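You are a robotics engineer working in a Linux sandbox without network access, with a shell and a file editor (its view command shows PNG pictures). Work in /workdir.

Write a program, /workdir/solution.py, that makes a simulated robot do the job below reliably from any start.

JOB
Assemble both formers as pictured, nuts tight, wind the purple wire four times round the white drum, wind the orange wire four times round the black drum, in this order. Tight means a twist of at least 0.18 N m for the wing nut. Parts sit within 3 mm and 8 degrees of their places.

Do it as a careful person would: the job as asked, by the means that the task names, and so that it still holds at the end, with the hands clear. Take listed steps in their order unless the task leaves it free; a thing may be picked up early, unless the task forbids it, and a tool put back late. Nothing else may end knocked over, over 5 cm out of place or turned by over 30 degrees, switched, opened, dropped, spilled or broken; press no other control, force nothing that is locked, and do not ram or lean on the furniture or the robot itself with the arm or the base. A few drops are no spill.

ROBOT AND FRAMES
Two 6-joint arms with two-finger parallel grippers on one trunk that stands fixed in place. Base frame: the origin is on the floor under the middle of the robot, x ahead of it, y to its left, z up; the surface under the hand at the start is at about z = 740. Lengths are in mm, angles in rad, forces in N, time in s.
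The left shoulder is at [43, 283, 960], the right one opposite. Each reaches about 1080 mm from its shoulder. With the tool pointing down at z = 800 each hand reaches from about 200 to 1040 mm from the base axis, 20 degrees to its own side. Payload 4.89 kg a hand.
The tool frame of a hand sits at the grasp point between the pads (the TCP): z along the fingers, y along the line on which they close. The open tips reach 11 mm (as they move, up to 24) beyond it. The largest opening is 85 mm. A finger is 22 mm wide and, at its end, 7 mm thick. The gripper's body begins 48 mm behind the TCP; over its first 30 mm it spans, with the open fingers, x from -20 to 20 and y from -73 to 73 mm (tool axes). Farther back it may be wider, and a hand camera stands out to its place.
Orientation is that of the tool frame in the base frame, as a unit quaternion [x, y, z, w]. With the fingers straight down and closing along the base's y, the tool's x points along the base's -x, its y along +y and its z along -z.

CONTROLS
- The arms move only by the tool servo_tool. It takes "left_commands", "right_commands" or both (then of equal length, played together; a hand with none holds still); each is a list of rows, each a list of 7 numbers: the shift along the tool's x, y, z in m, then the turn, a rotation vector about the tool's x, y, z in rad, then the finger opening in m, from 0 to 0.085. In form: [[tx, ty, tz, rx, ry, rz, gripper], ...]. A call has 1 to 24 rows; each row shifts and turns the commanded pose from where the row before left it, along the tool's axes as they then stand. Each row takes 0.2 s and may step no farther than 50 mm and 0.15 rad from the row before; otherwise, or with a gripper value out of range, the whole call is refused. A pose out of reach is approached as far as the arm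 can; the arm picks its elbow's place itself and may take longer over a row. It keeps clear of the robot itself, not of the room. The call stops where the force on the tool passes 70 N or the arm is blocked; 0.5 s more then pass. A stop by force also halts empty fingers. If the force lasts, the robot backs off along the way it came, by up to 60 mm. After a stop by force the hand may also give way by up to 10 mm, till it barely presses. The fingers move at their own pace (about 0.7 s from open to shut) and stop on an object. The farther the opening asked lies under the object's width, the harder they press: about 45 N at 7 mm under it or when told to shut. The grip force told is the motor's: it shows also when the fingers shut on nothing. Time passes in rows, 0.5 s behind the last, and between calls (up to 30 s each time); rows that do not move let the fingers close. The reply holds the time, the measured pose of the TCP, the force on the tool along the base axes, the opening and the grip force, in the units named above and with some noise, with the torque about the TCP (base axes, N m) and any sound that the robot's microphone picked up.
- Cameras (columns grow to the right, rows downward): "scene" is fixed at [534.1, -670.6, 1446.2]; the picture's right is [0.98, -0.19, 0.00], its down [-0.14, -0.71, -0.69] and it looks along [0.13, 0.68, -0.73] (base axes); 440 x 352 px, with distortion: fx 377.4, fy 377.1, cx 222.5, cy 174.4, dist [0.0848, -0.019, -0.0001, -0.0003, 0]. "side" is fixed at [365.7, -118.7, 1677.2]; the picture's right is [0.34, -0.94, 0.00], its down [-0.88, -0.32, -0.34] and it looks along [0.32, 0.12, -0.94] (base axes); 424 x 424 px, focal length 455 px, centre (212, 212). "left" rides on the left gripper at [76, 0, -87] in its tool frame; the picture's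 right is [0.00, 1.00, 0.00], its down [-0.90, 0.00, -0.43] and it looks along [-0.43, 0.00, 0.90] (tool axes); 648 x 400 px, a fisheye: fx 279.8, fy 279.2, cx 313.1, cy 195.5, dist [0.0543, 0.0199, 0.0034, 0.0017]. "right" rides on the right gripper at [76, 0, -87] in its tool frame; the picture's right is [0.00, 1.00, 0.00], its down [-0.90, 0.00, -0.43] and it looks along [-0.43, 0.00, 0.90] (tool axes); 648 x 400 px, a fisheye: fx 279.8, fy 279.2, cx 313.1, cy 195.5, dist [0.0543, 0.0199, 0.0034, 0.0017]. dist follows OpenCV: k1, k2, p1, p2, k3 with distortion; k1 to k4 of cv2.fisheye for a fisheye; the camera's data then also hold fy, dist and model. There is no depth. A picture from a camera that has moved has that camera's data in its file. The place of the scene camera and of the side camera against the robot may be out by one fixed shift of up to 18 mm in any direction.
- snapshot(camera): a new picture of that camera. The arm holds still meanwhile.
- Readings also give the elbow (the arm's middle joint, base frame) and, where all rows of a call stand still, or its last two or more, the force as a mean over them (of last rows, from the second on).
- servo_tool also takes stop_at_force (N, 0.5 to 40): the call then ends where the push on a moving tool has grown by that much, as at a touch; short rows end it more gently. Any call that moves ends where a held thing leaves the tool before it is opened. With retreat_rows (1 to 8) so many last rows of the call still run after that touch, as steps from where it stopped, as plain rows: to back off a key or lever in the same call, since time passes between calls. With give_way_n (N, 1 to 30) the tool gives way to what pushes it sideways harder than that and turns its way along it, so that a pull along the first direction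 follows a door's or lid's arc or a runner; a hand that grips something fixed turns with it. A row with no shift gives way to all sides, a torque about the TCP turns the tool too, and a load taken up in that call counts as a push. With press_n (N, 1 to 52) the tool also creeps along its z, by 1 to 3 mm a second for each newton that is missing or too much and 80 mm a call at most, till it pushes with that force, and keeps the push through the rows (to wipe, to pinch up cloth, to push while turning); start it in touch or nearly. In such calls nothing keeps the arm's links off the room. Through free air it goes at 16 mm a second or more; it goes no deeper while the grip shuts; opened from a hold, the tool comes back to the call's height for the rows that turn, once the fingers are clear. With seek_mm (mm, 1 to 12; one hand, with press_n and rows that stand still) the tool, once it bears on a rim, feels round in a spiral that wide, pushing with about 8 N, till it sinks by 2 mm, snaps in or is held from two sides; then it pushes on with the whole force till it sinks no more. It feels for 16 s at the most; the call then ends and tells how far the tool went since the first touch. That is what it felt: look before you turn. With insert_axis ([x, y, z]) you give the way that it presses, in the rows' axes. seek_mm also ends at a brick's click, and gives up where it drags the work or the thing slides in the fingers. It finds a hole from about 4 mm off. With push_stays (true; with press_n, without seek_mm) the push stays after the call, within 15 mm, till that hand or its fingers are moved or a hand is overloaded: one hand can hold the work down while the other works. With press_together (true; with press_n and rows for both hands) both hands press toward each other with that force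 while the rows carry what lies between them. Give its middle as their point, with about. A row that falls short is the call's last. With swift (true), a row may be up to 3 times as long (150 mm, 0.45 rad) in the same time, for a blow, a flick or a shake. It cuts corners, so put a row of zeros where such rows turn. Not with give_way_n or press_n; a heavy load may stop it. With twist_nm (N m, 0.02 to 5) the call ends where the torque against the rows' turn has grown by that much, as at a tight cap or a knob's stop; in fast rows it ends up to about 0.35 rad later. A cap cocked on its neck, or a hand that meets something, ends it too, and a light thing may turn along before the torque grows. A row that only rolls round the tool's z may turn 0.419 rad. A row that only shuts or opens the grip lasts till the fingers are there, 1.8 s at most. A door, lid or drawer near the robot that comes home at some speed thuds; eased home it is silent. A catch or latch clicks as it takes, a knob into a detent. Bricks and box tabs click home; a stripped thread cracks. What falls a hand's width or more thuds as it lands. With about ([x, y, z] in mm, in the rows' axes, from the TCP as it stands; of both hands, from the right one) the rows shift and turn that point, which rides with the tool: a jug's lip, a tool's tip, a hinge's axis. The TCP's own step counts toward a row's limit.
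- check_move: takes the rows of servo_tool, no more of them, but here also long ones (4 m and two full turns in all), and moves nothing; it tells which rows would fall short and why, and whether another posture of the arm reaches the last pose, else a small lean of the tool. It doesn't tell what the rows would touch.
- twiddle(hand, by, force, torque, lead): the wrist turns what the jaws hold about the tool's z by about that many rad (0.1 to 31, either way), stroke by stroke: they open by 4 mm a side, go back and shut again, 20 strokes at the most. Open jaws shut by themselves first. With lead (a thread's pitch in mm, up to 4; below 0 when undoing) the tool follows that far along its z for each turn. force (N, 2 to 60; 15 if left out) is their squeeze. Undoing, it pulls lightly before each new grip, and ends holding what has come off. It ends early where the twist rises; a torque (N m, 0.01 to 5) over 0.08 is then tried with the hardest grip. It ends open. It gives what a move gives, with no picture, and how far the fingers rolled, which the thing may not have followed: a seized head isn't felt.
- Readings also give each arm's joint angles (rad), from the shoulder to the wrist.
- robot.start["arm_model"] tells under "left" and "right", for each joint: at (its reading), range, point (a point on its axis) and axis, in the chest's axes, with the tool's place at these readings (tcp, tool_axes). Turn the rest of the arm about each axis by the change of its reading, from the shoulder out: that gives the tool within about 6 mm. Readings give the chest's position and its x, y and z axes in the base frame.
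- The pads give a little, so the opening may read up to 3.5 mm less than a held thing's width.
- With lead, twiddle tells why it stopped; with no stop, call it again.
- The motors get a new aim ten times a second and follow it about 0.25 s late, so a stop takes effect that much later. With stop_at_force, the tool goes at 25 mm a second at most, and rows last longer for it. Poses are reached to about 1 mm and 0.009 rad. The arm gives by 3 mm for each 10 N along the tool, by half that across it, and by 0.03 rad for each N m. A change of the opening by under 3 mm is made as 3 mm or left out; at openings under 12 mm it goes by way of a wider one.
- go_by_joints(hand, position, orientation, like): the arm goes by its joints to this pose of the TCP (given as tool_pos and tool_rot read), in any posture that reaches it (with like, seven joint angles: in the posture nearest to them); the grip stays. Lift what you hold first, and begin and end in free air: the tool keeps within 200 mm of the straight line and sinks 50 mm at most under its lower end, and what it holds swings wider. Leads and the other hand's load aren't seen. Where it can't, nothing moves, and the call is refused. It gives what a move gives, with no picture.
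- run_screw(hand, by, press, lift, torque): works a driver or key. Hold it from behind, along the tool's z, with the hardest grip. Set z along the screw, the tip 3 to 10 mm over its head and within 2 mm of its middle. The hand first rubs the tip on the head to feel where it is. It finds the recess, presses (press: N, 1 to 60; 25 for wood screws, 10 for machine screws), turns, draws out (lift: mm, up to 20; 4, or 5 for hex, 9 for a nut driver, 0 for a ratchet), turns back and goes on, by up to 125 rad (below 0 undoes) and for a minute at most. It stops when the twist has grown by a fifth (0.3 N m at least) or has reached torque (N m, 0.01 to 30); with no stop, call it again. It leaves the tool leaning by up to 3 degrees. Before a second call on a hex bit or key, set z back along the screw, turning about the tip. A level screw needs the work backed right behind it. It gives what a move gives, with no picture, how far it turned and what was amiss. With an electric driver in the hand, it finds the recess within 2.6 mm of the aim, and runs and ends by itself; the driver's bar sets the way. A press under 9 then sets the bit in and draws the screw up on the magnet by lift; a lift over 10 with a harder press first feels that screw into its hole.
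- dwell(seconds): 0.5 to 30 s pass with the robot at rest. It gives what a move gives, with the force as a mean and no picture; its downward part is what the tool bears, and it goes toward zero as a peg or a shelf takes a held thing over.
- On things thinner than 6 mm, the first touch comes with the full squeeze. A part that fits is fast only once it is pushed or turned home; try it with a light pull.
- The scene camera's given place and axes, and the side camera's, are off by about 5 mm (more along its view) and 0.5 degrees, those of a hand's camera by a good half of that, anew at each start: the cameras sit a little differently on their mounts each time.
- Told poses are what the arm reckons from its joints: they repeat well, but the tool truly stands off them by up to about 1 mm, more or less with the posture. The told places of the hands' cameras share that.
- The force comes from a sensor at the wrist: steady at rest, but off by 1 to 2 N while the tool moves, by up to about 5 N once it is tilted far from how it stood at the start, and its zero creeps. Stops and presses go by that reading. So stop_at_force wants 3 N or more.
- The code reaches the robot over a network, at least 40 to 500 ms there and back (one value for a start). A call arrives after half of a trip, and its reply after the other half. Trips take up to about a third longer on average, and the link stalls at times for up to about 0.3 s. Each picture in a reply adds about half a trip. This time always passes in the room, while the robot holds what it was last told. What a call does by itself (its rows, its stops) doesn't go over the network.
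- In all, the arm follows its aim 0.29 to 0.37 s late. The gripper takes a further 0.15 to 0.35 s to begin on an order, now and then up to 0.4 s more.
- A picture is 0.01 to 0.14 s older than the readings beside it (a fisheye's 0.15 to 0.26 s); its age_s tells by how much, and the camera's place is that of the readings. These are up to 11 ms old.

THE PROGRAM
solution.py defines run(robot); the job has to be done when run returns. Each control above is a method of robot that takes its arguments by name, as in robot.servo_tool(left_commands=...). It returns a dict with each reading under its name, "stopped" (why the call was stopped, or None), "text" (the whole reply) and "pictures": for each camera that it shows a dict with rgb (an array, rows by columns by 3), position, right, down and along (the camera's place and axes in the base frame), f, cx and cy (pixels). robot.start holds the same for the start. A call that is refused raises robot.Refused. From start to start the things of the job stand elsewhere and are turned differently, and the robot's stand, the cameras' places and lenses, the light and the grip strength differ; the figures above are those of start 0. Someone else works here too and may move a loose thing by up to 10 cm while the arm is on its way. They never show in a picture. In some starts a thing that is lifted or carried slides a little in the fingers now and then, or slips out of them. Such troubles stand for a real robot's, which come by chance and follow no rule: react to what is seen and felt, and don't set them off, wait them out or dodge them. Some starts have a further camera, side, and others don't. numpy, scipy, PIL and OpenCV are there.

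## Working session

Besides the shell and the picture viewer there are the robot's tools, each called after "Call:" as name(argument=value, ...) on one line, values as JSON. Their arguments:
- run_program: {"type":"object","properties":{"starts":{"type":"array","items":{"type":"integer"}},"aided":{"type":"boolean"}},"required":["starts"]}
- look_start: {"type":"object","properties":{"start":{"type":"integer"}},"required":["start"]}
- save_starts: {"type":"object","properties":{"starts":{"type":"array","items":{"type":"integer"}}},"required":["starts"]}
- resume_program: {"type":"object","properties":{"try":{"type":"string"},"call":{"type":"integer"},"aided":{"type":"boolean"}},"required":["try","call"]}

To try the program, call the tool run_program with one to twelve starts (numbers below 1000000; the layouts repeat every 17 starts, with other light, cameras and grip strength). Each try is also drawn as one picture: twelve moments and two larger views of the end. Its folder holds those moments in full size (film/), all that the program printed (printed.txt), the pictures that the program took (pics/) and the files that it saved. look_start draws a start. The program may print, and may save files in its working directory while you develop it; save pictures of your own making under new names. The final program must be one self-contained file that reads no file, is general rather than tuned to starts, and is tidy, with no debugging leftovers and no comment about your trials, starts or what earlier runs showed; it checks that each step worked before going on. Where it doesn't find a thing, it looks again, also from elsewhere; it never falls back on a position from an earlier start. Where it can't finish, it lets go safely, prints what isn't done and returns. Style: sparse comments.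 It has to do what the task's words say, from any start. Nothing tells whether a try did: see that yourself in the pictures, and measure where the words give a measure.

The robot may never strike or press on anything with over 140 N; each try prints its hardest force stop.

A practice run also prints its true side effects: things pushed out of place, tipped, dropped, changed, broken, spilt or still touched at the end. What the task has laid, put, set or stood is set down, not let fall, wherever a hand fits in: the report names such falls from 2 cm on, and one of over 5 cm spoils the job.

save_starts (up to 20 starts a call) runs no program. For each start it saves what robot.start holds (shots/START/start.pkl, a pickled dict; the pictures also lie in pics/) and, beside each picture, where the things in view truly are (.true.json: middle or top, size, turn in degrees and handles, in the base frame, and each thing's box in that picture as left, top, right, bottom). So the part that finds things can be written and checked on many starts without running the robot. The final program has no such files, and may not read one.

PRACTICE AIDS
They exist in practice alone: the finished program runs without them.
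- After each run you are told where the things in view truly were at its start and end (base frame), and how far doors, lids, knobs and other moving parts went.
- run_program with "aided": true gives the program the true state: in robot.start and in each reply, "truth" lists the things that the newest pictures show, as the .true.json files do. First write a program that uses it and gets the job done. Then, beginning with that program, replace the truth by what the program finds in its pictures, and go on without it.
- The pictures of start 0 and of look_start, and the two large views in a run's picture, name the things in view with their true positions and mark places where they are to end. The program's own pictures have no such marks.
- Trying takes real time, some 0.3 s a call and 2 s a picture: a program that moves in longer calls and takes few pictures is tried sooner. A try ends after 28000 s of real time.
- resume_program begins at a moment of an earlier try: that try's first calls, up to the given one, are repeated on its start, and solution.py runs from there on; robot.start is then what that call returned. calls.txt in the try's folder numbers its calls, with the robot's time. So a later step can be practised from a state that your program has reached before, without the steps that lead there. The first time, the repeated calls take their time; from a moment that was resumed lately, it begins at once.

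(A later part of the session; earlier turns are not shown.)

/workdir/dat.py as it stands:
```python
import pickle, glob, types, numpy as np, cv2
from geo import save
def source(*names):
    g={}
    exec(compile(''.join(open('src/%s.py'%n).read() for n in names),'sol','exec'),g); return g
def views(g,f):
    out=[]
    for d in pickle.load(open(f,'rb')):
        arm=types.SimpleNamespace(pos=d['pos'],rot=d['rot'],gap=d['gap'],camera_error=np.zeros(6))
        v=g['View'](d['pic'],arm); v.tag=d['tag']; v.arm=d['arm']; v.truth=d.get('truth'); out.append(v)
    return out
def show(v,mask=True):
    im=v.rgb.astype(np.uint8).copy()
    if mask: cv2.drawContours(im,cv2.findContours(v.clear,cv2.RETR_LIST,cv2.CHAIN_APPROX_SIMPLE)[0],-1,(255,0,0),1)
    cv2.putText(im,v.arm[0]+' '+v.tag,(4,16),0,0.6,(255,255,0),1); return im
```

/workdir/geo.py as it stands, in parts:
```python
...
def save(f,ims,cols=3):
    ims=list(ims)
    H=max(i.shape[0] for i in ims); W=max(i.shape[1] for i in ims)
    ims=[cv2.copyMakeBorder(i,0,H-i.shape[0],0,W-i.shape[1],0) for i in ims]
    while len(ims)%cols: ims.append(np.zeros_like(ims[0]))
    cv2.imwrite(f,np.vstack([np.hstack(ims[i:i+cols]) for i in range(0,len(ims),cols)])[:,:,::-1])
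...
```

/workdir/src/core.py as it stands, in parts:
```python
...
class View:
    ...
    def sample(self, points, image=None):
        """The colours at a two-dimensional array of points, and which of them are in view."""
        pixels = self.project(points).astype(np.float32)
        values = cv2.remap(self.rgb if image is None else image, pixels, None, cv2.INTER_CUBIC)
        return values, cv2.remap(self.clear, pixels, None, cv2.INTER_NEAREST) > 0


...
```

View /workdir/v/a.png

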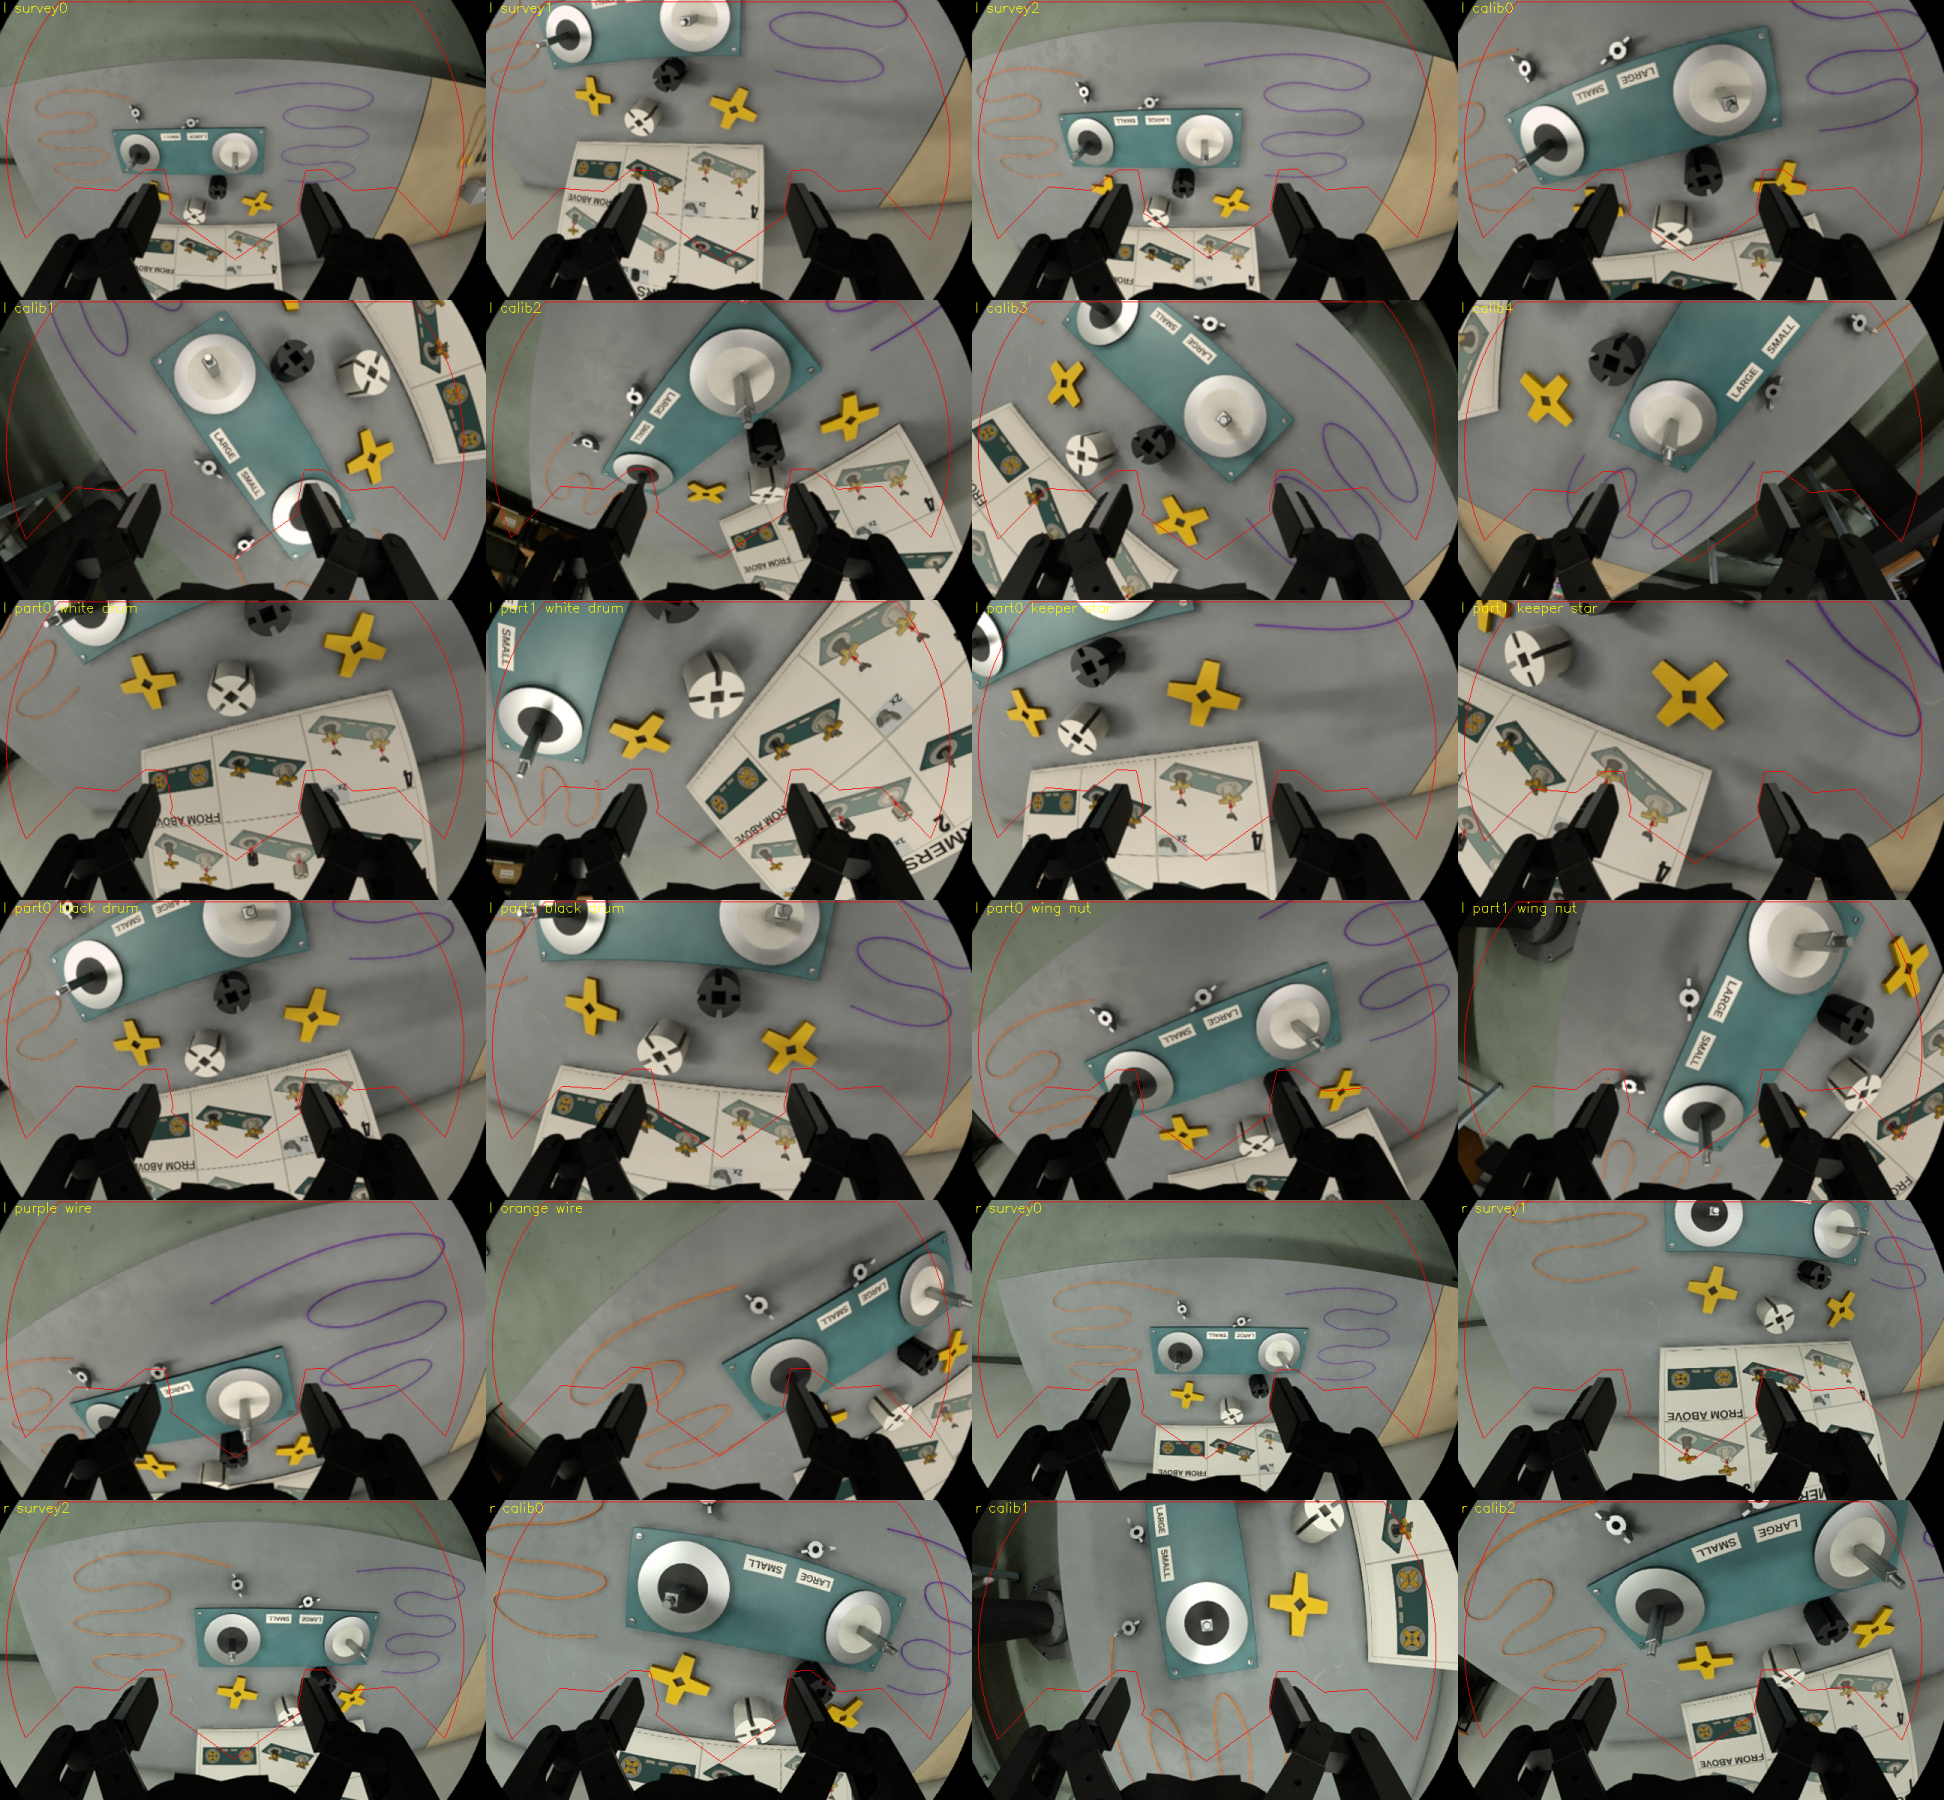

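Call:
run_program(starts=[17,20,22,24,25,26,27,28,29,30,31,32], aided=true)

```text
start 17: the program ran to its end; ended at 112 s after 69 calls; force stops 0; side effects: none; picture: runs/023_start17/film.png
truly, at the start (base frame, mm): white drum middle [861.0, -91.0, 762.0], turned 79.0 degrees; keeper star middle [843.0, 103.0, 744.0], turned -88.0 degrees; black drum middle [856.0, 19.0, 762.0], turned -75.0 degrees; keeper star middle [838.0, -199.0, 744.0], turned 164.0 degrees; wing nut middle [629.0, -172.0, 750.0], turned 90.0 degrees; wing nut middle [558.0, -55.0, 750.0], turned 122.0 degrees; purple wire middle [659.0, 235.0, 741.0]; orange wire middle [662.0, -383.0, 741.0]
truly, at the end (base frame, mm): white drum middle [861.0, -91.0, 762.0], turned 79.0 degrees; keeper star middle [843.0, 103.0, 744.0], turned -88.0 degrees; black drum middle [856.0, 19.0, 762.0], turned -75.0 degrees; keeper star middle [838.0, -199.0, 744.0], turned 164.0 degrees; wing nut middle [629.0, -172.0, 750.0], turned 90.0 degrees; wing nut middle [558.0, -55.0, 750.0], turned 122.0 degrees; purple wire middle [659.0, 235.0, 741.0]; orange wire middle [662.0, -383.0, 741.0]

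start 20: the program ran to its end; ended at 104 s after 69 calls; force stops 0; side effects: none; picture: runs/023_start20/film.png
truly, at the start (base frame, mm): white drum middle [857.0, -82.0, 762.0], turned 81.0 degrees; keeper star middle [844.0, 180.0, 744.0], turned 87.0 degrees; black drum middle [871.0, 81.0, 762.0], turned 52.0 degrees; keeper star middle [832.0, -202.0, 744.0], turned 89.0 degrees; wing nut middle [594.0, -23.0, 750.0], turned 60.0 degrees; wing nut middle [791.0, -53.0, 750.0], turned 90.0 degrees; purple wire middle [659.0, 285.0, 741.0]; orange wire middle [662.0, -333.0, 741.0]
truly, at the end (base frame, mm): white drum middle [857.0, -82.0, 762.0], turned 81.0 degrees; keeper star middle [844.0, 180.0, 744.0], turned 87.0 degrees; black drum middle [871.0, 81.0, 762.0], turned 52.0 degrees; keeper star middle [832.0, -202.0, 744.0], turned 89.0 degrees; wing nut middle [594.0, -23.0, 750.0], turned 60.0 degrees; wing nut middle [791.0, -53.0, 750.0], turned 90.0 degrees; purple wire middle [659.0, 285.0, 741.0]; orange wire middle [662.0, -333.0, 741.0]

start 22: the program ran to its end; ended at 122 s after 69 calls; force stops 0; side effects: none; picture: runs/023_start22/film.png
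truly, at the start (base frame, mm): white drum middle [801.0, -135.0, 762.0], turned -22.0 degrees; keeper star middle [840.0, 165.0, 744.0], turned -162.0 degrees; black drum middle [619.0, -215.0, 762.0], turned 128.0 degrees; keeper star middle [860.0, -281.0, 744.0], turned -33.0 degrees; wing nut middle [789.0, 1.0, 750.0], turned 53.0 degrees; wing nut middle [611.0, -112.0, 750.0], turned 29.0 degrees; purple wire middle [659.0, 235.0, 741.0]; orange wire middle [662.0, -383.0, 741.0]
truly, at the end (base frame, mm): white drum middle [801.0, -135.0, 762.0], turned -22.0 degrees; keeper star middle [840.0, 165.0, 744.0], turned -162.0 degrees; black drum middle [619.0, -215.0, 762.0], turned 128.0 degrees; keeper star middle [860.0, -281.0, 744.0], turned -33.0 degrees; wing nut middle [789.0, 1.0, 750.0], turned 53.0 degrees; wing nut middle [611.0, -112.0, 750.0], turned 29.0 degrees; purple wire middle [659.0, 235.0, 741.0]; orange wire middle [662.0, -383.0, 741.0]

start 24: the program ran to its end; ended at 111 s after 69 calls; force stops 0; side effects: none; picture: runs/023_start24/film.png
truly, at the start (base frame, mm): white drum middle [920.0, -221.0, 762.0], turned 105.0 degrees; keeper star middle [870.0, -6.0, 744.0], turned -49.0 degrees; black drum middle [839.0, -133.0, 762.0], turned -152.0 degrees; keeper star middle [891.0, -334.0, 744.0], turned 172.0 degrees; wing nut middle [677.0, -211.0, 750.0], turned -27.0 degrees; wing nut middle [644.0, -153.0, 750.0], turned 150.0 degrees; purple wire middle [709.0, 185.0, 741.0]; orange wire middle [712.0, -433.0, 741.0]
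truly, at the end (base frame, mm): white drum middle [920.0, -221.0, 762.0], turned 105.0 degrees; keeper star middle [870.0, -6.0, 744.0], turned -49.0 degrees; black drum middle [839.0, -133.0, 762.0], turned -152.0 degrees; keeper star middle [891.0, -334.0, 744.0], turned 172.0 degrees; wing nut middle [677.0, -211.0, 750.0], turned -27.0 degrees; wing nut middle [644.0, -153.0, 750.0], turned 150.0 degrees; purple wire middle [709.0, 185.0, 741.0]; orange wire middle [712.0, -433.0, 741.0]

start 25: the program ran to its end; ended at 93 s after 69 calls; force stops 0; side effects: none; picture: runs/023_start25/film.png
truly, at the start (base frame, mm): white drum middle [905.0, 112.0, 762.0], turned -152.0 degrees; keeper star middle [949.0, 233.0, 744.0], turned -8.0 degrees; black drum middle [721.0, -74.0, 762.0], turned 85.0 degrees; keeper star middle [988.0, -225.0, 744.0], turned 19.0 degrees; wing nut middle [951.0, -55.0, 750.0], turned 161.0 degrees; wing nut middle [676.0, 36.0, 750.0], turned -163.0 degrees; purple wire middle [759.0, 335.0, 741.0]; orange wire middle [762.0, -283.0, 741.0]
truly, at the end (base frame, mm): white drum middle [905.0, 112.0, 762.0], turned -152.0 degrees; keeper star middle [949.0, 233.0, 744.0], turned -8.0 degrees; black drum middle [721.0, -74.0, 762.0], turned 85.0 degrees; keeper star middle [988.0, -225.0, 744.0], turned 19.0 degrees; wing nut middle [951.0, -55.0, 750.0], turned 161.0 degrees; wing nut middle [676.0, 36.0, 750.0], turned -163.0 degrees; purple wire middle [759.0, 335.0, 741.0]; orange wire middle [762.0, -283.0, 741.0]

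start 26: the program ran to its end; ended at 96 s after 69 calls; force stops 0; side effects: none; picture: runs/023_start26/film.png
truly, at the start (base frame, mm): white drum middle [716.0, -177.0, 762.0], turned -89.0 degrees; keeper star middle [918.0, 92.0, 744.0], turned 1.0 degrees; black drum middle [970.0, -35.0, 762.0], turned -126.0 degrees; keeper star middle [913.0, -218.0, 744.0], turned 125.0 degrees; wing nut middle [693.0, -35.0, 750.0], turned 98.0 degrees; wing nut middle [642.0, -124.0, 750.0], turned -83.0 degrees; purple wire middle [759.0, 235.0, 741.0]; orange wire middle [762.0, -383.0, 741.0]
truly, at the end (base frame, mm): white drum middle [716.0, -177.0, 762.0], turned -89.0 degrees; keeper star middle [918.0, 92.0, 744.0], turned 1.0 degrees; black drum middle [970.0, -35.0, 762.0], turned -126.0 degrees; keeper star middle [913.0, -218.0, 744.0], turned 125.0 degrees; wing nut middle [693.0, -35.0, 750.0], turned 98.0 degrees; wing nut middle [642.0, -124.0, 750.0], turned -83.0 degrees; purple wire middle [759.0, 235.0, 741.0]; orange wire middle [762.0, -383.0, 741.0]

start 27: the program ran to its end; ended at 112 s after 69 calls; force stops 0; side effects: none; picture: runs/023_start27/film.png
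truly, at the start (base frame, mm): white drum middle [877.0, -371.0, 762.0], turned 25.0 degrees; keeper star middle [832.0, -123.0, 744.0], turned 108.0 degrees; black drum middle [911.0, 175.0, 762.0], turned 10.0 degrees; keeper star middle [804.0, -235.0, 744.0], turned -46.0 degrees; wing nut middle [566.0, -31.0, 750.0], turned 85.0 degrees; wing nut middle [619.0, -52.0, 750.0], turned -113.0 degrees; purple wire middle [659.0, 235.0, 741.0]; orange wire middle [662.0, -383.0, 741.0]
truly, at the end (base frame, mm): white drum middle [877.0, -371.0, 762.0], turned 25.0 degrees; keeper star middle [832.0, -123.0, 744.0], turned 108.0 degrees; black drum middle [911.0, 175.0, 762.0], turned 10.0 degrees; keeper star middle [804.0, -235.0, 744.0], turned -46.0 degrees; wing nut middle [566.0, -31.0, 750.0], turned 85.0 degrees; wing nut middle [619.0, -52.0, 750.0], turned -113.0 degrees; purple wire middle [659.0, 235.0, 741.0]; orange wire middle [662.0, -383.0, 741.0]

start 28: the program ran to its end; ended at 125 s after 69 calls; force stops 0; side effects: none; picture: runs/023_start28/film.png
truly, at the start (base frame, mm): white drum middle [823.0, 23.0, 762.0], turned -173.0 degrees; keeper star middle [810.0, 131.0, 744.0], turned 110.0 degrees; black drum middle [798.0, -153.0, 762.0], turned -75.0 degrees; keeper star middle [859.0, -289.0, 744.0], turned 130.0 degrees; wing nut middle [624.0, -111.0, 750.0], turned -132.0 degrees; wing nut middle [616.0, -23.0, 750.0], turned 51.0 degrees; purple wire middle [659.0, 285.0, 741.0]; orange wire middle [662.0, -333.0, 741.0]
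truly, at the end (base frame, mm): white drum middle [823.0, 23.0, 762.0], turned -173.0 degrees; keeper star middle [810.0, 131.0, 744.0], turned 110.0 degrees; black drum middle [798.0, -153.0, 762.0], turned -75.0 degrees; keeper star middle [859.0, -289.0, 744.0], turned 130.0 degrees; wing nut middle [624.0, -111.0, 750.0], turned -132.0 degrees; wing nut middle [616.0, -23.0, 750.0], turned 51.0 degrees; purple wire middle [659.0, 285.0, 741.0]; orange wire middle [662.0, -333.0, 741.0]

start 29: the program ran to its end; ended at 92 s after 70 calls; force stops 0; side effects: none; picture: runs/023_start29/film.png
truly, at the start (base frame, mm): white drum middle [943.0, -32.0, 762.0], turned -24.0 degrees; keeper star middle [937.0, 215.0, 744.0], turned 170.0 degrees; black drum middle [883.0, 75.0, 762.0], turned -163.0 degrees; keeper star middle [928.0, -227.0, 744.0], turned -46.0 degrees; wing nut middle [700.0, -11.0, 750.0], turned -51.0 degrees; wing nut middle [684.0, -100.0, 750.0], turned -70.0 degrees; purple wire middle [759.0, 235.0, 741.0]; orange wire middle [762.0, -383.0, 741.0]
truly, at the end (base frame, mm): white drum middle [943.0, -32.0, 762.0], turned -24.0 degrees; keeper star middle [937.0, 215.0, 744.0], turned 170.0 degrees; black drum middle [883.0, 75.0, 762.0], turned -163.0 degrees; keeper star middle [928.0, -227.0, 744.0], turned -46.0 degrees; wing nut middle [700.0, -11.0, 750.0], turned -51.0 degrees; wing nut middle [684.0, -100.0, 750.0], turned -70.0 degrees; purple wire middle [759.0, 235.0, 741.0]; orange wire middle [762.0, -383.0, 741.0]

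start 30: the program ran to its end; ended at 103 s after 69 calls; force stops 0; side effects: none; picture: runs/023_start30/film.png
truly, at the start (base frame, mm): white drum middle [834.0, 26.0, 762.0], turned 110.0 degrees; keeper star middle [844.0, 283.0, 744.0], turned 44.0 degrees; black drum middle [817.0, 144.0, 762.0], turned 110.0 degrees; keeper star middle [821.0, -90.0, 744.0], turned -165.0 degrees; wing nut middle [587.0, 12.0, 750.0], turned 110.0 degrees; wing nut middle [625.0, 173.0, 750.0], turned -131.0 degrees; purple wire middle [659.0, 385.0, 741.0]; orange wire middle [662.0, -233.0, 741.0]
truly, at the end (base frame, mm): white drum middle [834.0, 26.0, 762.0], turned 110.0 degrees; keeper star middle [844.0, 283.0, 744.0], turned 44.0 degrees; black drum middle [817.0, 144.0, 762.0], turned 110.0 degrees; keeper star middle [821.0, -90.0, 744.0], turned -165.0 degrees; wing nut middle [587.0, 12.0, 750.0], turned 110.0 degrees; wing nut middle [625.0, 173.0, 750.0], turned -131.0 degrees; purple wire middle [659.0, 385.0, 741.0]; orange wire middle [662.0, -233.0, 741.0]

start 31: the program ran to its end; ended at 114 s after 69 calls; force stops 0; side effects: none; picture: runs/023_start31/film.png
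truly, at the start (base frame, mm): white drum middle [889.0, -174.0, 762.0], turned 158.0 degrees; keeper star middle [946.0, 128.0, 744.0], turned 172.0 degrees; black drum middle [917.0, 39.0, 762.0], turned -55.0 degrees; keeper star middle [948.0, -317.0, 744.0], turned -126.0 degrees; wing nut middle [681.0, -112.0, 750.0], turned -167.0 degrees; wing nut middle [700.0, -182.0, 750.0], turned 97.0 degrees; purple wire middle [759.0, 185.0, 741.0]; orange wire middle [762.0, -433.0, 741.0]
truly, at the end (base frame, mm): white drum middle [889.0, -174.0, 762.0], turned 158.0 degrees; keeper star middle [946.0, 128.0, 744.0], turned 172.0 degrees; black drum middle [917.0, 39.0, 762.0], turned -55.0 degrees; keeper star middle [948.0, -317.0, 744.0], turned -126.0 degrees; wing nut middle [681.0, -112.0, 750.0], turned -167.0 degrees; wing nut middle [700.0, -182.0, 750.0], turned 97.0 degrees; purple wire middle [759.0, 185.0, 741.0]; orange wire middle [762.0, -433.0, 741.0]

start 32: the program ran to its end; ended at 118 s after 70 calls; force stops 0; side effects: none; picture: runs/023_start32/film.png
truly, at the start (base frame, mm): white drum middle [932.0, -151.0, 762.0], turned -14.0 degrees; keeper star middle [892.0, 162.0, 744.0], turned 178.0 degrees; black drum middle [892.0, 17.0, 762.0], turned -93.0 degrees; keeper star middle [901.0, -254.0, 744.0], turned -79.0 degrees; wing nut middle [825.0, -122.0, 750.0], turned -83.0 degrees; wing nut middle [629.0, -132.0, 750.0], turned 62.0 degrees; purple wire middle [709.0, 235.0, 741.0]; orange wire middle [712.0, -383.0, 741.0]
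truly, at the end (base frame, mm): white drum middle [932.0, -151.0, 762.0], turned -14.0 degrees; keeper star middle [892.0, 162.0, 744.0], turned 178.0 degrees; black drum middle [892.0, 17.0, 762.0], turned -93.0 degrees; keeper star middle [901.0, -254.0, 744.0], turned -79.0 degrees; wing nut middle [825.0, -122.0, 750.0], turned -83.0 degrees; wing nut middle [629.0, -132.0, 750.0], turned 62.0 degrees; purple wire middle [709.0, 235.0, 741.0]; orange wire middle [712.0, -383.0, 741.0]
```

```bash
cd /workdir; cat runs/023*/printed.txt; ls runs/023*/data.pkl | wc -l; cat > src/tmp.py <<'EOF'
EOF
python - <<'EOF'
from dat import *
g=source('core'); V=views(g,'runs/022_start23/data.pkl')
def ortho(v,c,z,hx,hy,res):
    xs=c[0]-np.arange(-hx,hx,res); ys=c[1]-np.arange(-hy,hy,res)
    P=np.stack(np.broadcast_arrays(xs[:,None],ys[None,:],z),-1).astype(float)
    return np.clip(v.sample(P)[0],0,255).astype(np.uint8)
ims=[ortho(v,[803,-25],748,70,185,0.25) for v in V if v.tag=='calib0']
save('v/a.png',ims,1)
EOF
```

```text
12
```

View /workdir/v/a.png

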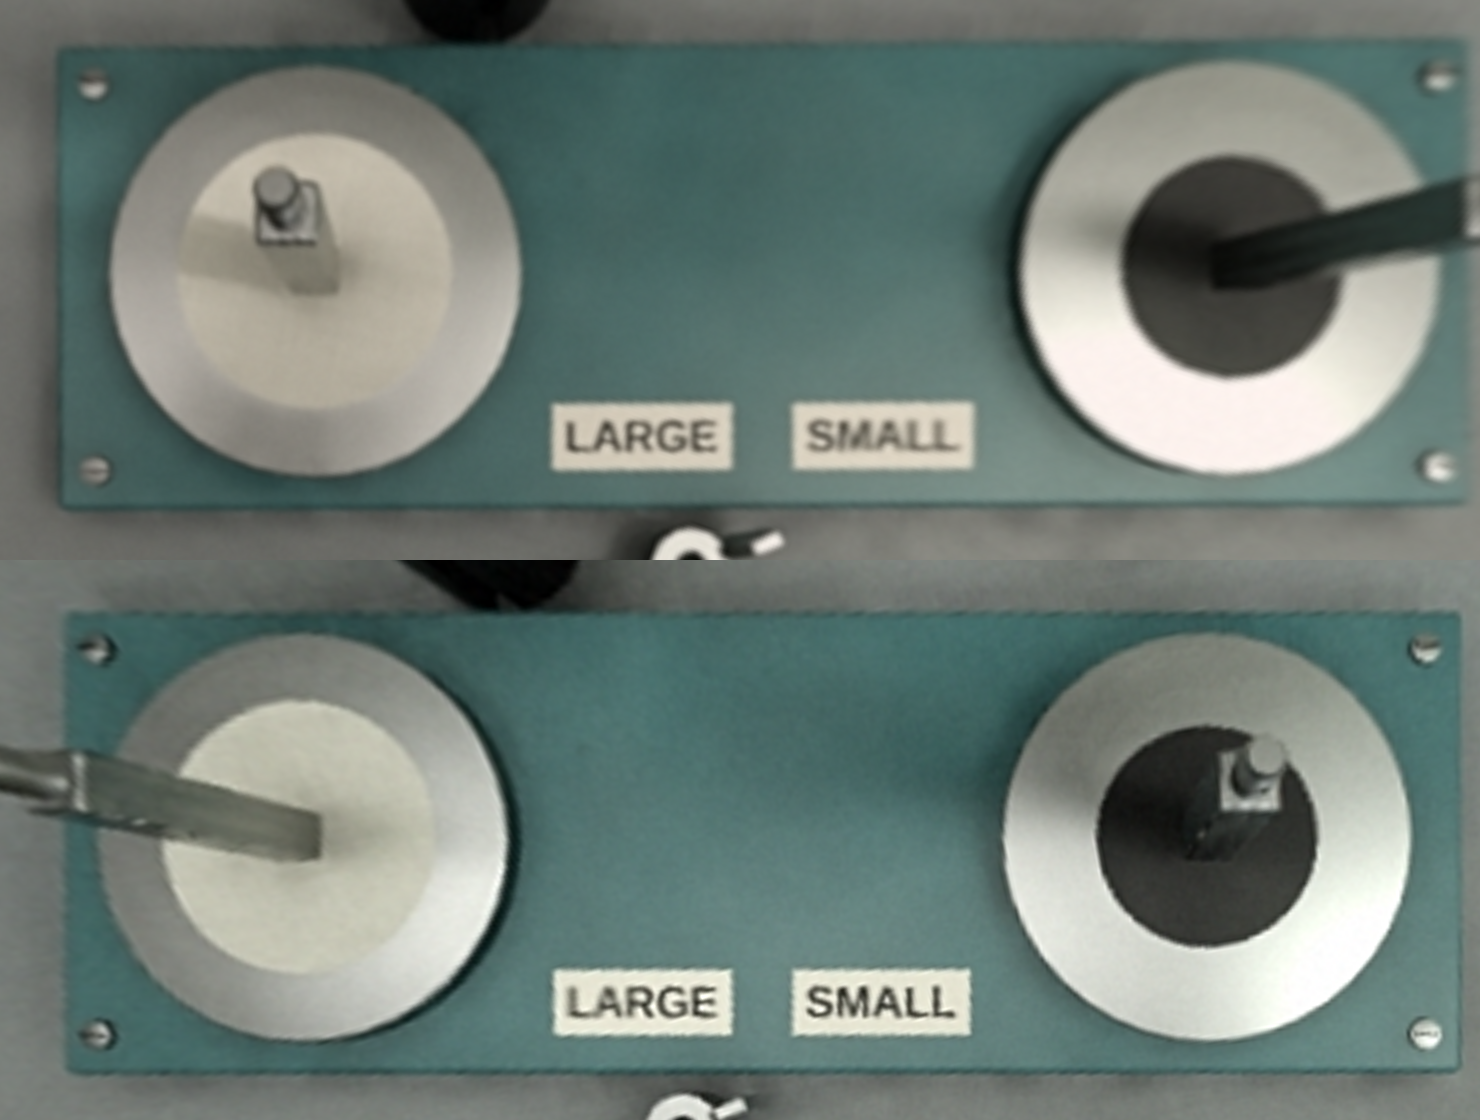

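```bash
cd /workdir && ls -la && ls src runs v | head -100 && cat src/core.py
```

```text
total 76
drwxr-xr-x  8 agent agent  4096 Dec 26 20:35 .
drwxr-xr-x 22 root  root   4096 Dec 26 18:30 ..
-rw-r--r--  1 agent agent   528 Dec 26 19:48 crop.py
-rw-r--r--  1 agent agent   729 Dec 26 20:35 dat.py
-rw-r--r--  1 agent agent  3886 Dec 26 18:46 geo.py
-rw-r--r--  1 agent agent  4326 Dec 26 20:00 lib0.py
-rw-r--r--  1 agent agent   681 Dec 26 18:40 mos.py
drwxr-xr-x  2 agent agent  4096 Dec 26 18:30 pics
drwxr-xr-x 38 agent agent  4096 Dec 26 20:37 runs
drwxr-xr-x 19 agent agent  4096 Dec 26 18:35 shots
-rw-r--r--  1 agent agent 12424 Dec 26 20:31 solution.py
drwxr-xr-x  2 agent agent  4096 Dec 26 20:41 src
drwxr-xr-x  3 agent agent  4096 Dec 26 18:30 start0
-rw-r--r--  1 agent agent  1588 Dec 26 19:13 t1.py
drwxr-xr-x  2 agent agent  4096 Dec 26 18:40 v
runs:
002_start0
003_start0
004_start0
005_start0
006_start0
007_start0
008_start0
009_start0
010_start0
011_start0
012_start0
013_start0
014_start0
015_start0
016_start0
017_start0
018_start0
019_start0
020_start0
021_start0
022_start18
022_start19
022_start21
022_start23
023_start17
023_start20
023_start22
023_start24
023_start25
023_start26
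023_start27
023_start28
023_start29
023_start30
023_start31
023_start32

src:
core.py
tmp.py

v:
a.png
b.png
c.png
m_left.png
m_right.png
m_scene.png
m_side.png
"""Assembles two coil formers and winds a wire four times round each drum."""
import cv2
import numpy as np
from scipy import ndimage
from scipy.optimize import least_squares
from scipy.spatial.transform import Rotation

PI = np.pi
rad = np.radians
UP = np.array([0.0, 0.0, 1.0])

# Heights above the table, in mm.
PLATE_TOP, FLANGE_TOP, STUD_TOP = 8.0, 14.0, 82.0
TRAVEL = 150.0


class Trouble(Exception):
    """A step that did not work."""


def wrap(angle, period=2 * PI):
    return (angle + period / 2) % period - period / 2


def heading(angle):
    return np.array([np.cos(angle), np.sin(angle), 0.0])


def about_z(angle):
    return Rotation.from_rotvec([0, 0, angle]).as_matrix()


def at(xy, z):
    return np.array([xy[0], xy[1], z], float)


def attitude(yaw, lean=(0.0, 0.0)):
    """Tool axes with the fingers down; lean is the way they point, as long as their angle."""
    tip = Rotation.from_rotvec([lean[1], -lean[0], 0]).as_matrix()
    return tip @ about_z(yaw) @ np.diag([-1.0, 1.0, -1.0])


def tip_reach(gap):
    return np.interp(gap, [0, 14, 20, 40, 60, 85], [23.9, 24.4, 24.2, 22.5, 18.9, 10.9])


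class View:
    """A picture of a hand camera, with the camera's place corrected by the arm's calibration."""

    def __init__(self, picture, arm):
        self.rgb = picture['rgb'].astype(np.float32)
        self.focal = np.array([picture['f'], picture.get('fy', picture['f'])])
        self.centre = np.array([picture['cx'], picture['cy']])
        self.k = picture['dist']
        self.told_place = np.array(picture['position'], float)
        u, _, v = np.linalg.svd(np.array([picture[a] for a in ('right', 'down', 'along')], float).T)
        self.told_axes = u @ v
        self.tcp, self.tool, self.gap = arm.pos.copy(), arm.rot.copy(), arm.gap
        self.correct(arm.camera_error)
        self.clear = self._clear_of_hand()

    def correct(self, error):
        self.place = self.told_place + self.told_axes @ error[:3]
        self.axes = self.told_axes @ Rotation.from_rotvec(error[3:]).as_matrix()

    def _distort(self, t):
        return t * (1 + t**2 * (self.k[0] + t**2 * (self.k[1] + t**2 * (self.k[2] + t**2 * self.k[3]))))

    def project(self, points):
        q = (points - self.place) @ self.axes
        r = np.hypot(q[..., 0], q[..., 1]) + 1e-9
        scale = self._distort(np.arctan2(r, q[..., 2])) / r
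        return self.centre + self.focal * q[..., :2] * scale[..., None]

    def rays(self, pixels):
        """Unit rays in the camera's own axes."""
        q = (pixels - self.centre) / self.focal
        r = np.hypot(q[..., 0], q[..., 1]) + 1e-9
        angles = np.linspace(0, 1.6, 400)
        t = np.interp(r, self._distort(angles), angles)
        return np.dstack([q[..., 0] * np.sin(t) / r, q[..., 1] * np.sin(t) / r, np.cos(t)])[0]

    def meet(self, rays, z):
        d = rays @ self.axes.T
        return self.place + d * ((z - self.place[2]) / d[:, 2])[:, None]

    def _clear_of_hand(self):
        rows, cols = np.indices(self.rgb.shape[:2])
        r = np.hypot((cols - self.centre[0]) / self.focal[0], (rows - self.centre[1]) / self.focal[1])
        clear = (r < 1.1).astype(np.uint8)
        g, tip = self.gap / 2, tip_reach(self.gap)
        pad = [(g - 1, tip + 1), (g + 9, tip + 1), (g + 17, tip - 20), (g + 17, tip - 45), (g - 1, tip - 45)]
        links = [(g - 1, tip - 30), (g + 34, tip - 30), (78, -55), (78, -75), (0, -75), (0, -50)]
        for side in (-1, 1):
            for outline, half in ((pad, 13), (links, 21)):
                corners = np.array([(x, side * y, z) for y, z in outline for x in (-half, half)], float)
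                pixels = self.project(self.tcp + corners @ self.tool.T)
                cv2.fillConvexPoly(clear, cv2.convexHull(pixels.round().astype(np.int32)), 0)
        return cv2.erode(clear, np.ones((5, 5), np.uint8), borderValue=0)

    def sample(self, points, image=None):
        """The colours at a two-dimensional array of points, and which of them are in view."""
        pixels = self.project(points).astype(np.float32)
        values = cv2.remap(self.rgb if image is None else image, pixels, None, cv2.INTER_CUBIC)
        return values, cv2.remap(self.clear, pixels, None, cv2.INTER_NEAREST) > 0


class Arm:
    CAMERA = np.array([76.0, 0.0, -87.0])

    def __init__(self, robot, name):
        self.robot, self.name = robot, name
        self.side = 1.0 if name == 'left' else -1.0
        self.base = np.array([60.0, 420.0 * self.side, 960.0])
        self.camera_error = np.zeros(6)
        self.read(robot.start)
        self.opening = min(self.gap, 85.0)

    def read(self, reply):
        self.reply = reply
        self.pos = np.array(reply[self.name + '_tool_pos'], float)
        self.rot = Rotation.from_quat(reply[self.name + '_tool_rot']).as_matrix()
        self.gap = reply[self.name + '_finger_gap']
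        self.force = np.array(reply[self.name + '_force'], float)
        self.twist = reply[self.name + '_ft_torque'][2]
        self.stopped = reply.get('stopped') or ''
        z = self.rot[:, 2]
        self.lean = z[:2] * np.arccos(min(1.0, -z[2])) / max(np.hypot(z[0], z[1]), 1e-9)
        upright = attitude(0.0, self.lean).T @ self.rot
        pan = self.posture(self.pos, self.rot)[1]
        self.yaw = pan + wrap(-np.arctan2(upright[1, 0], upright[0, 0]) - pan)

    def posture(self, pos, rot):
        """How far the arm is stretched, the direction of its plane, and the angle of its last joint."""
        wrist = pos - 242 * rot[:, 2] - self.base
        pan = np.arctan2(wrist[1], wrist[0]) + self.side * np.arcsin(min(1.0, 134 / np.hypot(*wrist[:2])))
        link = np.cross(rot[:, 2], heading(pan + PI / 2))
        link /= np.linalg.norm(link)
        joint = wrist - 100 * link
        return np.hypot(joint @ heading(pan), joint[2]), pan, np.arctan2(-link @ rot[:, 1], -link @ rot[:, 0])

    def reaches(self, pos, yaw, lean=(0.0, 0.0)):
        stretch, pan, roll = self.posture(pos, attitude(yaw, lean))
        return stretch < 803 and abs(roll) < 2.9 and abs(yaw - pan) < PI

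    def outward(self, point):
        d = point[:2] - self.base[:2]
        return d / np.linalg.norm(d)

    def pan(self, point):
        return self.posture(at(point, 900), attitude(0.0))[1]

    def play(self, rows, **options):
        for i in range(0, len(rows), 24):
            self.read(self.robot.servo_tool(**{self.name + '_commands': rows[i:i + 24]}, **options))
            if 'left the tool' in self.stopped:
                raise Trouble('what the %s hand held slipped out' % self.name)
            if 'out of reach' in self.reply['text']:
                raise Trouble('the %s hand could not reach its aim' % self.name)
            if self.stopped:
                return False
        return True

    def rows_through(self, poses, step):
        """Rows through poses (position, yaw, lean), the first being where the tool is."""
        rows = []
        for (p0, yaw0, lean0), (p1, yaw1, lean1) in zip(poses, poses[1:]):
            turn = np.hypot(yaw1 - yaw0, np.linalg.norm(lean1 - lean0))
            n = int(max(1, np.ceil(np.linalg.norm(p1 - p0) / step), np.ceil(turn / 0.135)))
            axes = [attitude(yaw0 + (yaw1 - yaw0) * f, lean0 + (lean1 - lean0) * f) for f in np.linspace(0, 1, n + 1)]
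            for a, b in zip(axes, axes[1:]):
                shift = a.T @ (p1 - p0) / n / 1000
                rows.append([*shift, *Rotation.from_matrix(a.T @ b).as_rotvec(), self.opening / 1000])
        return rows

    def follow(self, poses, step=42.0, **options):
        """Goes through poses from the measured one; False if the force stopped it on the way."""
        poses = [(self.pos, self.yaw, self.lean)] + [(np.array(p, float), y, np.array(l, float)) for p, y, l in poses]
        return self.play(self.rows_through(poses, step), **options)

    def move(self, pos, yaw=None, lean=None, opening=None, step=42.0, within=3.0):
        goal = (pos, self.yaw if yaw is None else yaw, self.lean if lean is None else lean)
        if opening is not None:
            self.opening = opening
        for _ in range(4):
            if not self.follow([goal], step):
                raise Trouble('the %s hand was stopped: %s' % (self.name, self.stopped))
            askew = np.hypot(self.yaw - goal[1], np.linalg.norm(self.lean - goal[2]))
            if np.linalg.norm(self.pos - pos) < within and askew < 0.012 * within:
                break

    def travel(self, pos, yaw, lean, floor, opening=None):
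        """Goes to a pose by a way that stays above floor."""
        pos, poses = np.array(pos, float), []
        if self.pos[2] < floor - 5:
            poses.append((at(self.pos, floor), self.yaw, self.lean))
        if opening is not None and poses:
            self.move(*poses.pop())
        if pos[2] < floor - 5:
            poses.append((at(pos, floor), yaw, lean))
        if opening is not None:
            self.opening = opening
        if not self.follow(poses + [(pos, yaw, lean)]):
            raise Trouble('the %s hand was stopped: %s' % (self.name, self.stopped))
        if np.linalg.norm(self.pos - pos) > 3:
            self.move(pos, yaw, lean)

    def still(self, rows=2):
        return [[0, 0, 0, 0, 0, 0, self.opening / 1000]] * rows

    def grip(self, opening):
        self.opening = opening
        self.play(self.still(1))

    def look(self):
        return View(self.robot.snapshot(camera=self.name)['pictures'][self.name], self)

    def viewpoint(self, target, distance, yaw=0.0, lean=None):
        """A pose in reach that shows target from that distance, clear of the fingers in the picture."""
        offset = self.CAMERA + distance * np.array([-np.sin(0.2), 0, np.cos(0.2)])
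        for extra in rad(np.arange(0, 50, 7)):
            tilt = extra * self.outward(target) + (0 if lean is None else np.asarray(lean))
            pos = target - attitude(yaw, tilt) @ offset
            if self.reaches(pos, yaw, tilt):
                return pos, yaw, tilt
        return None
```

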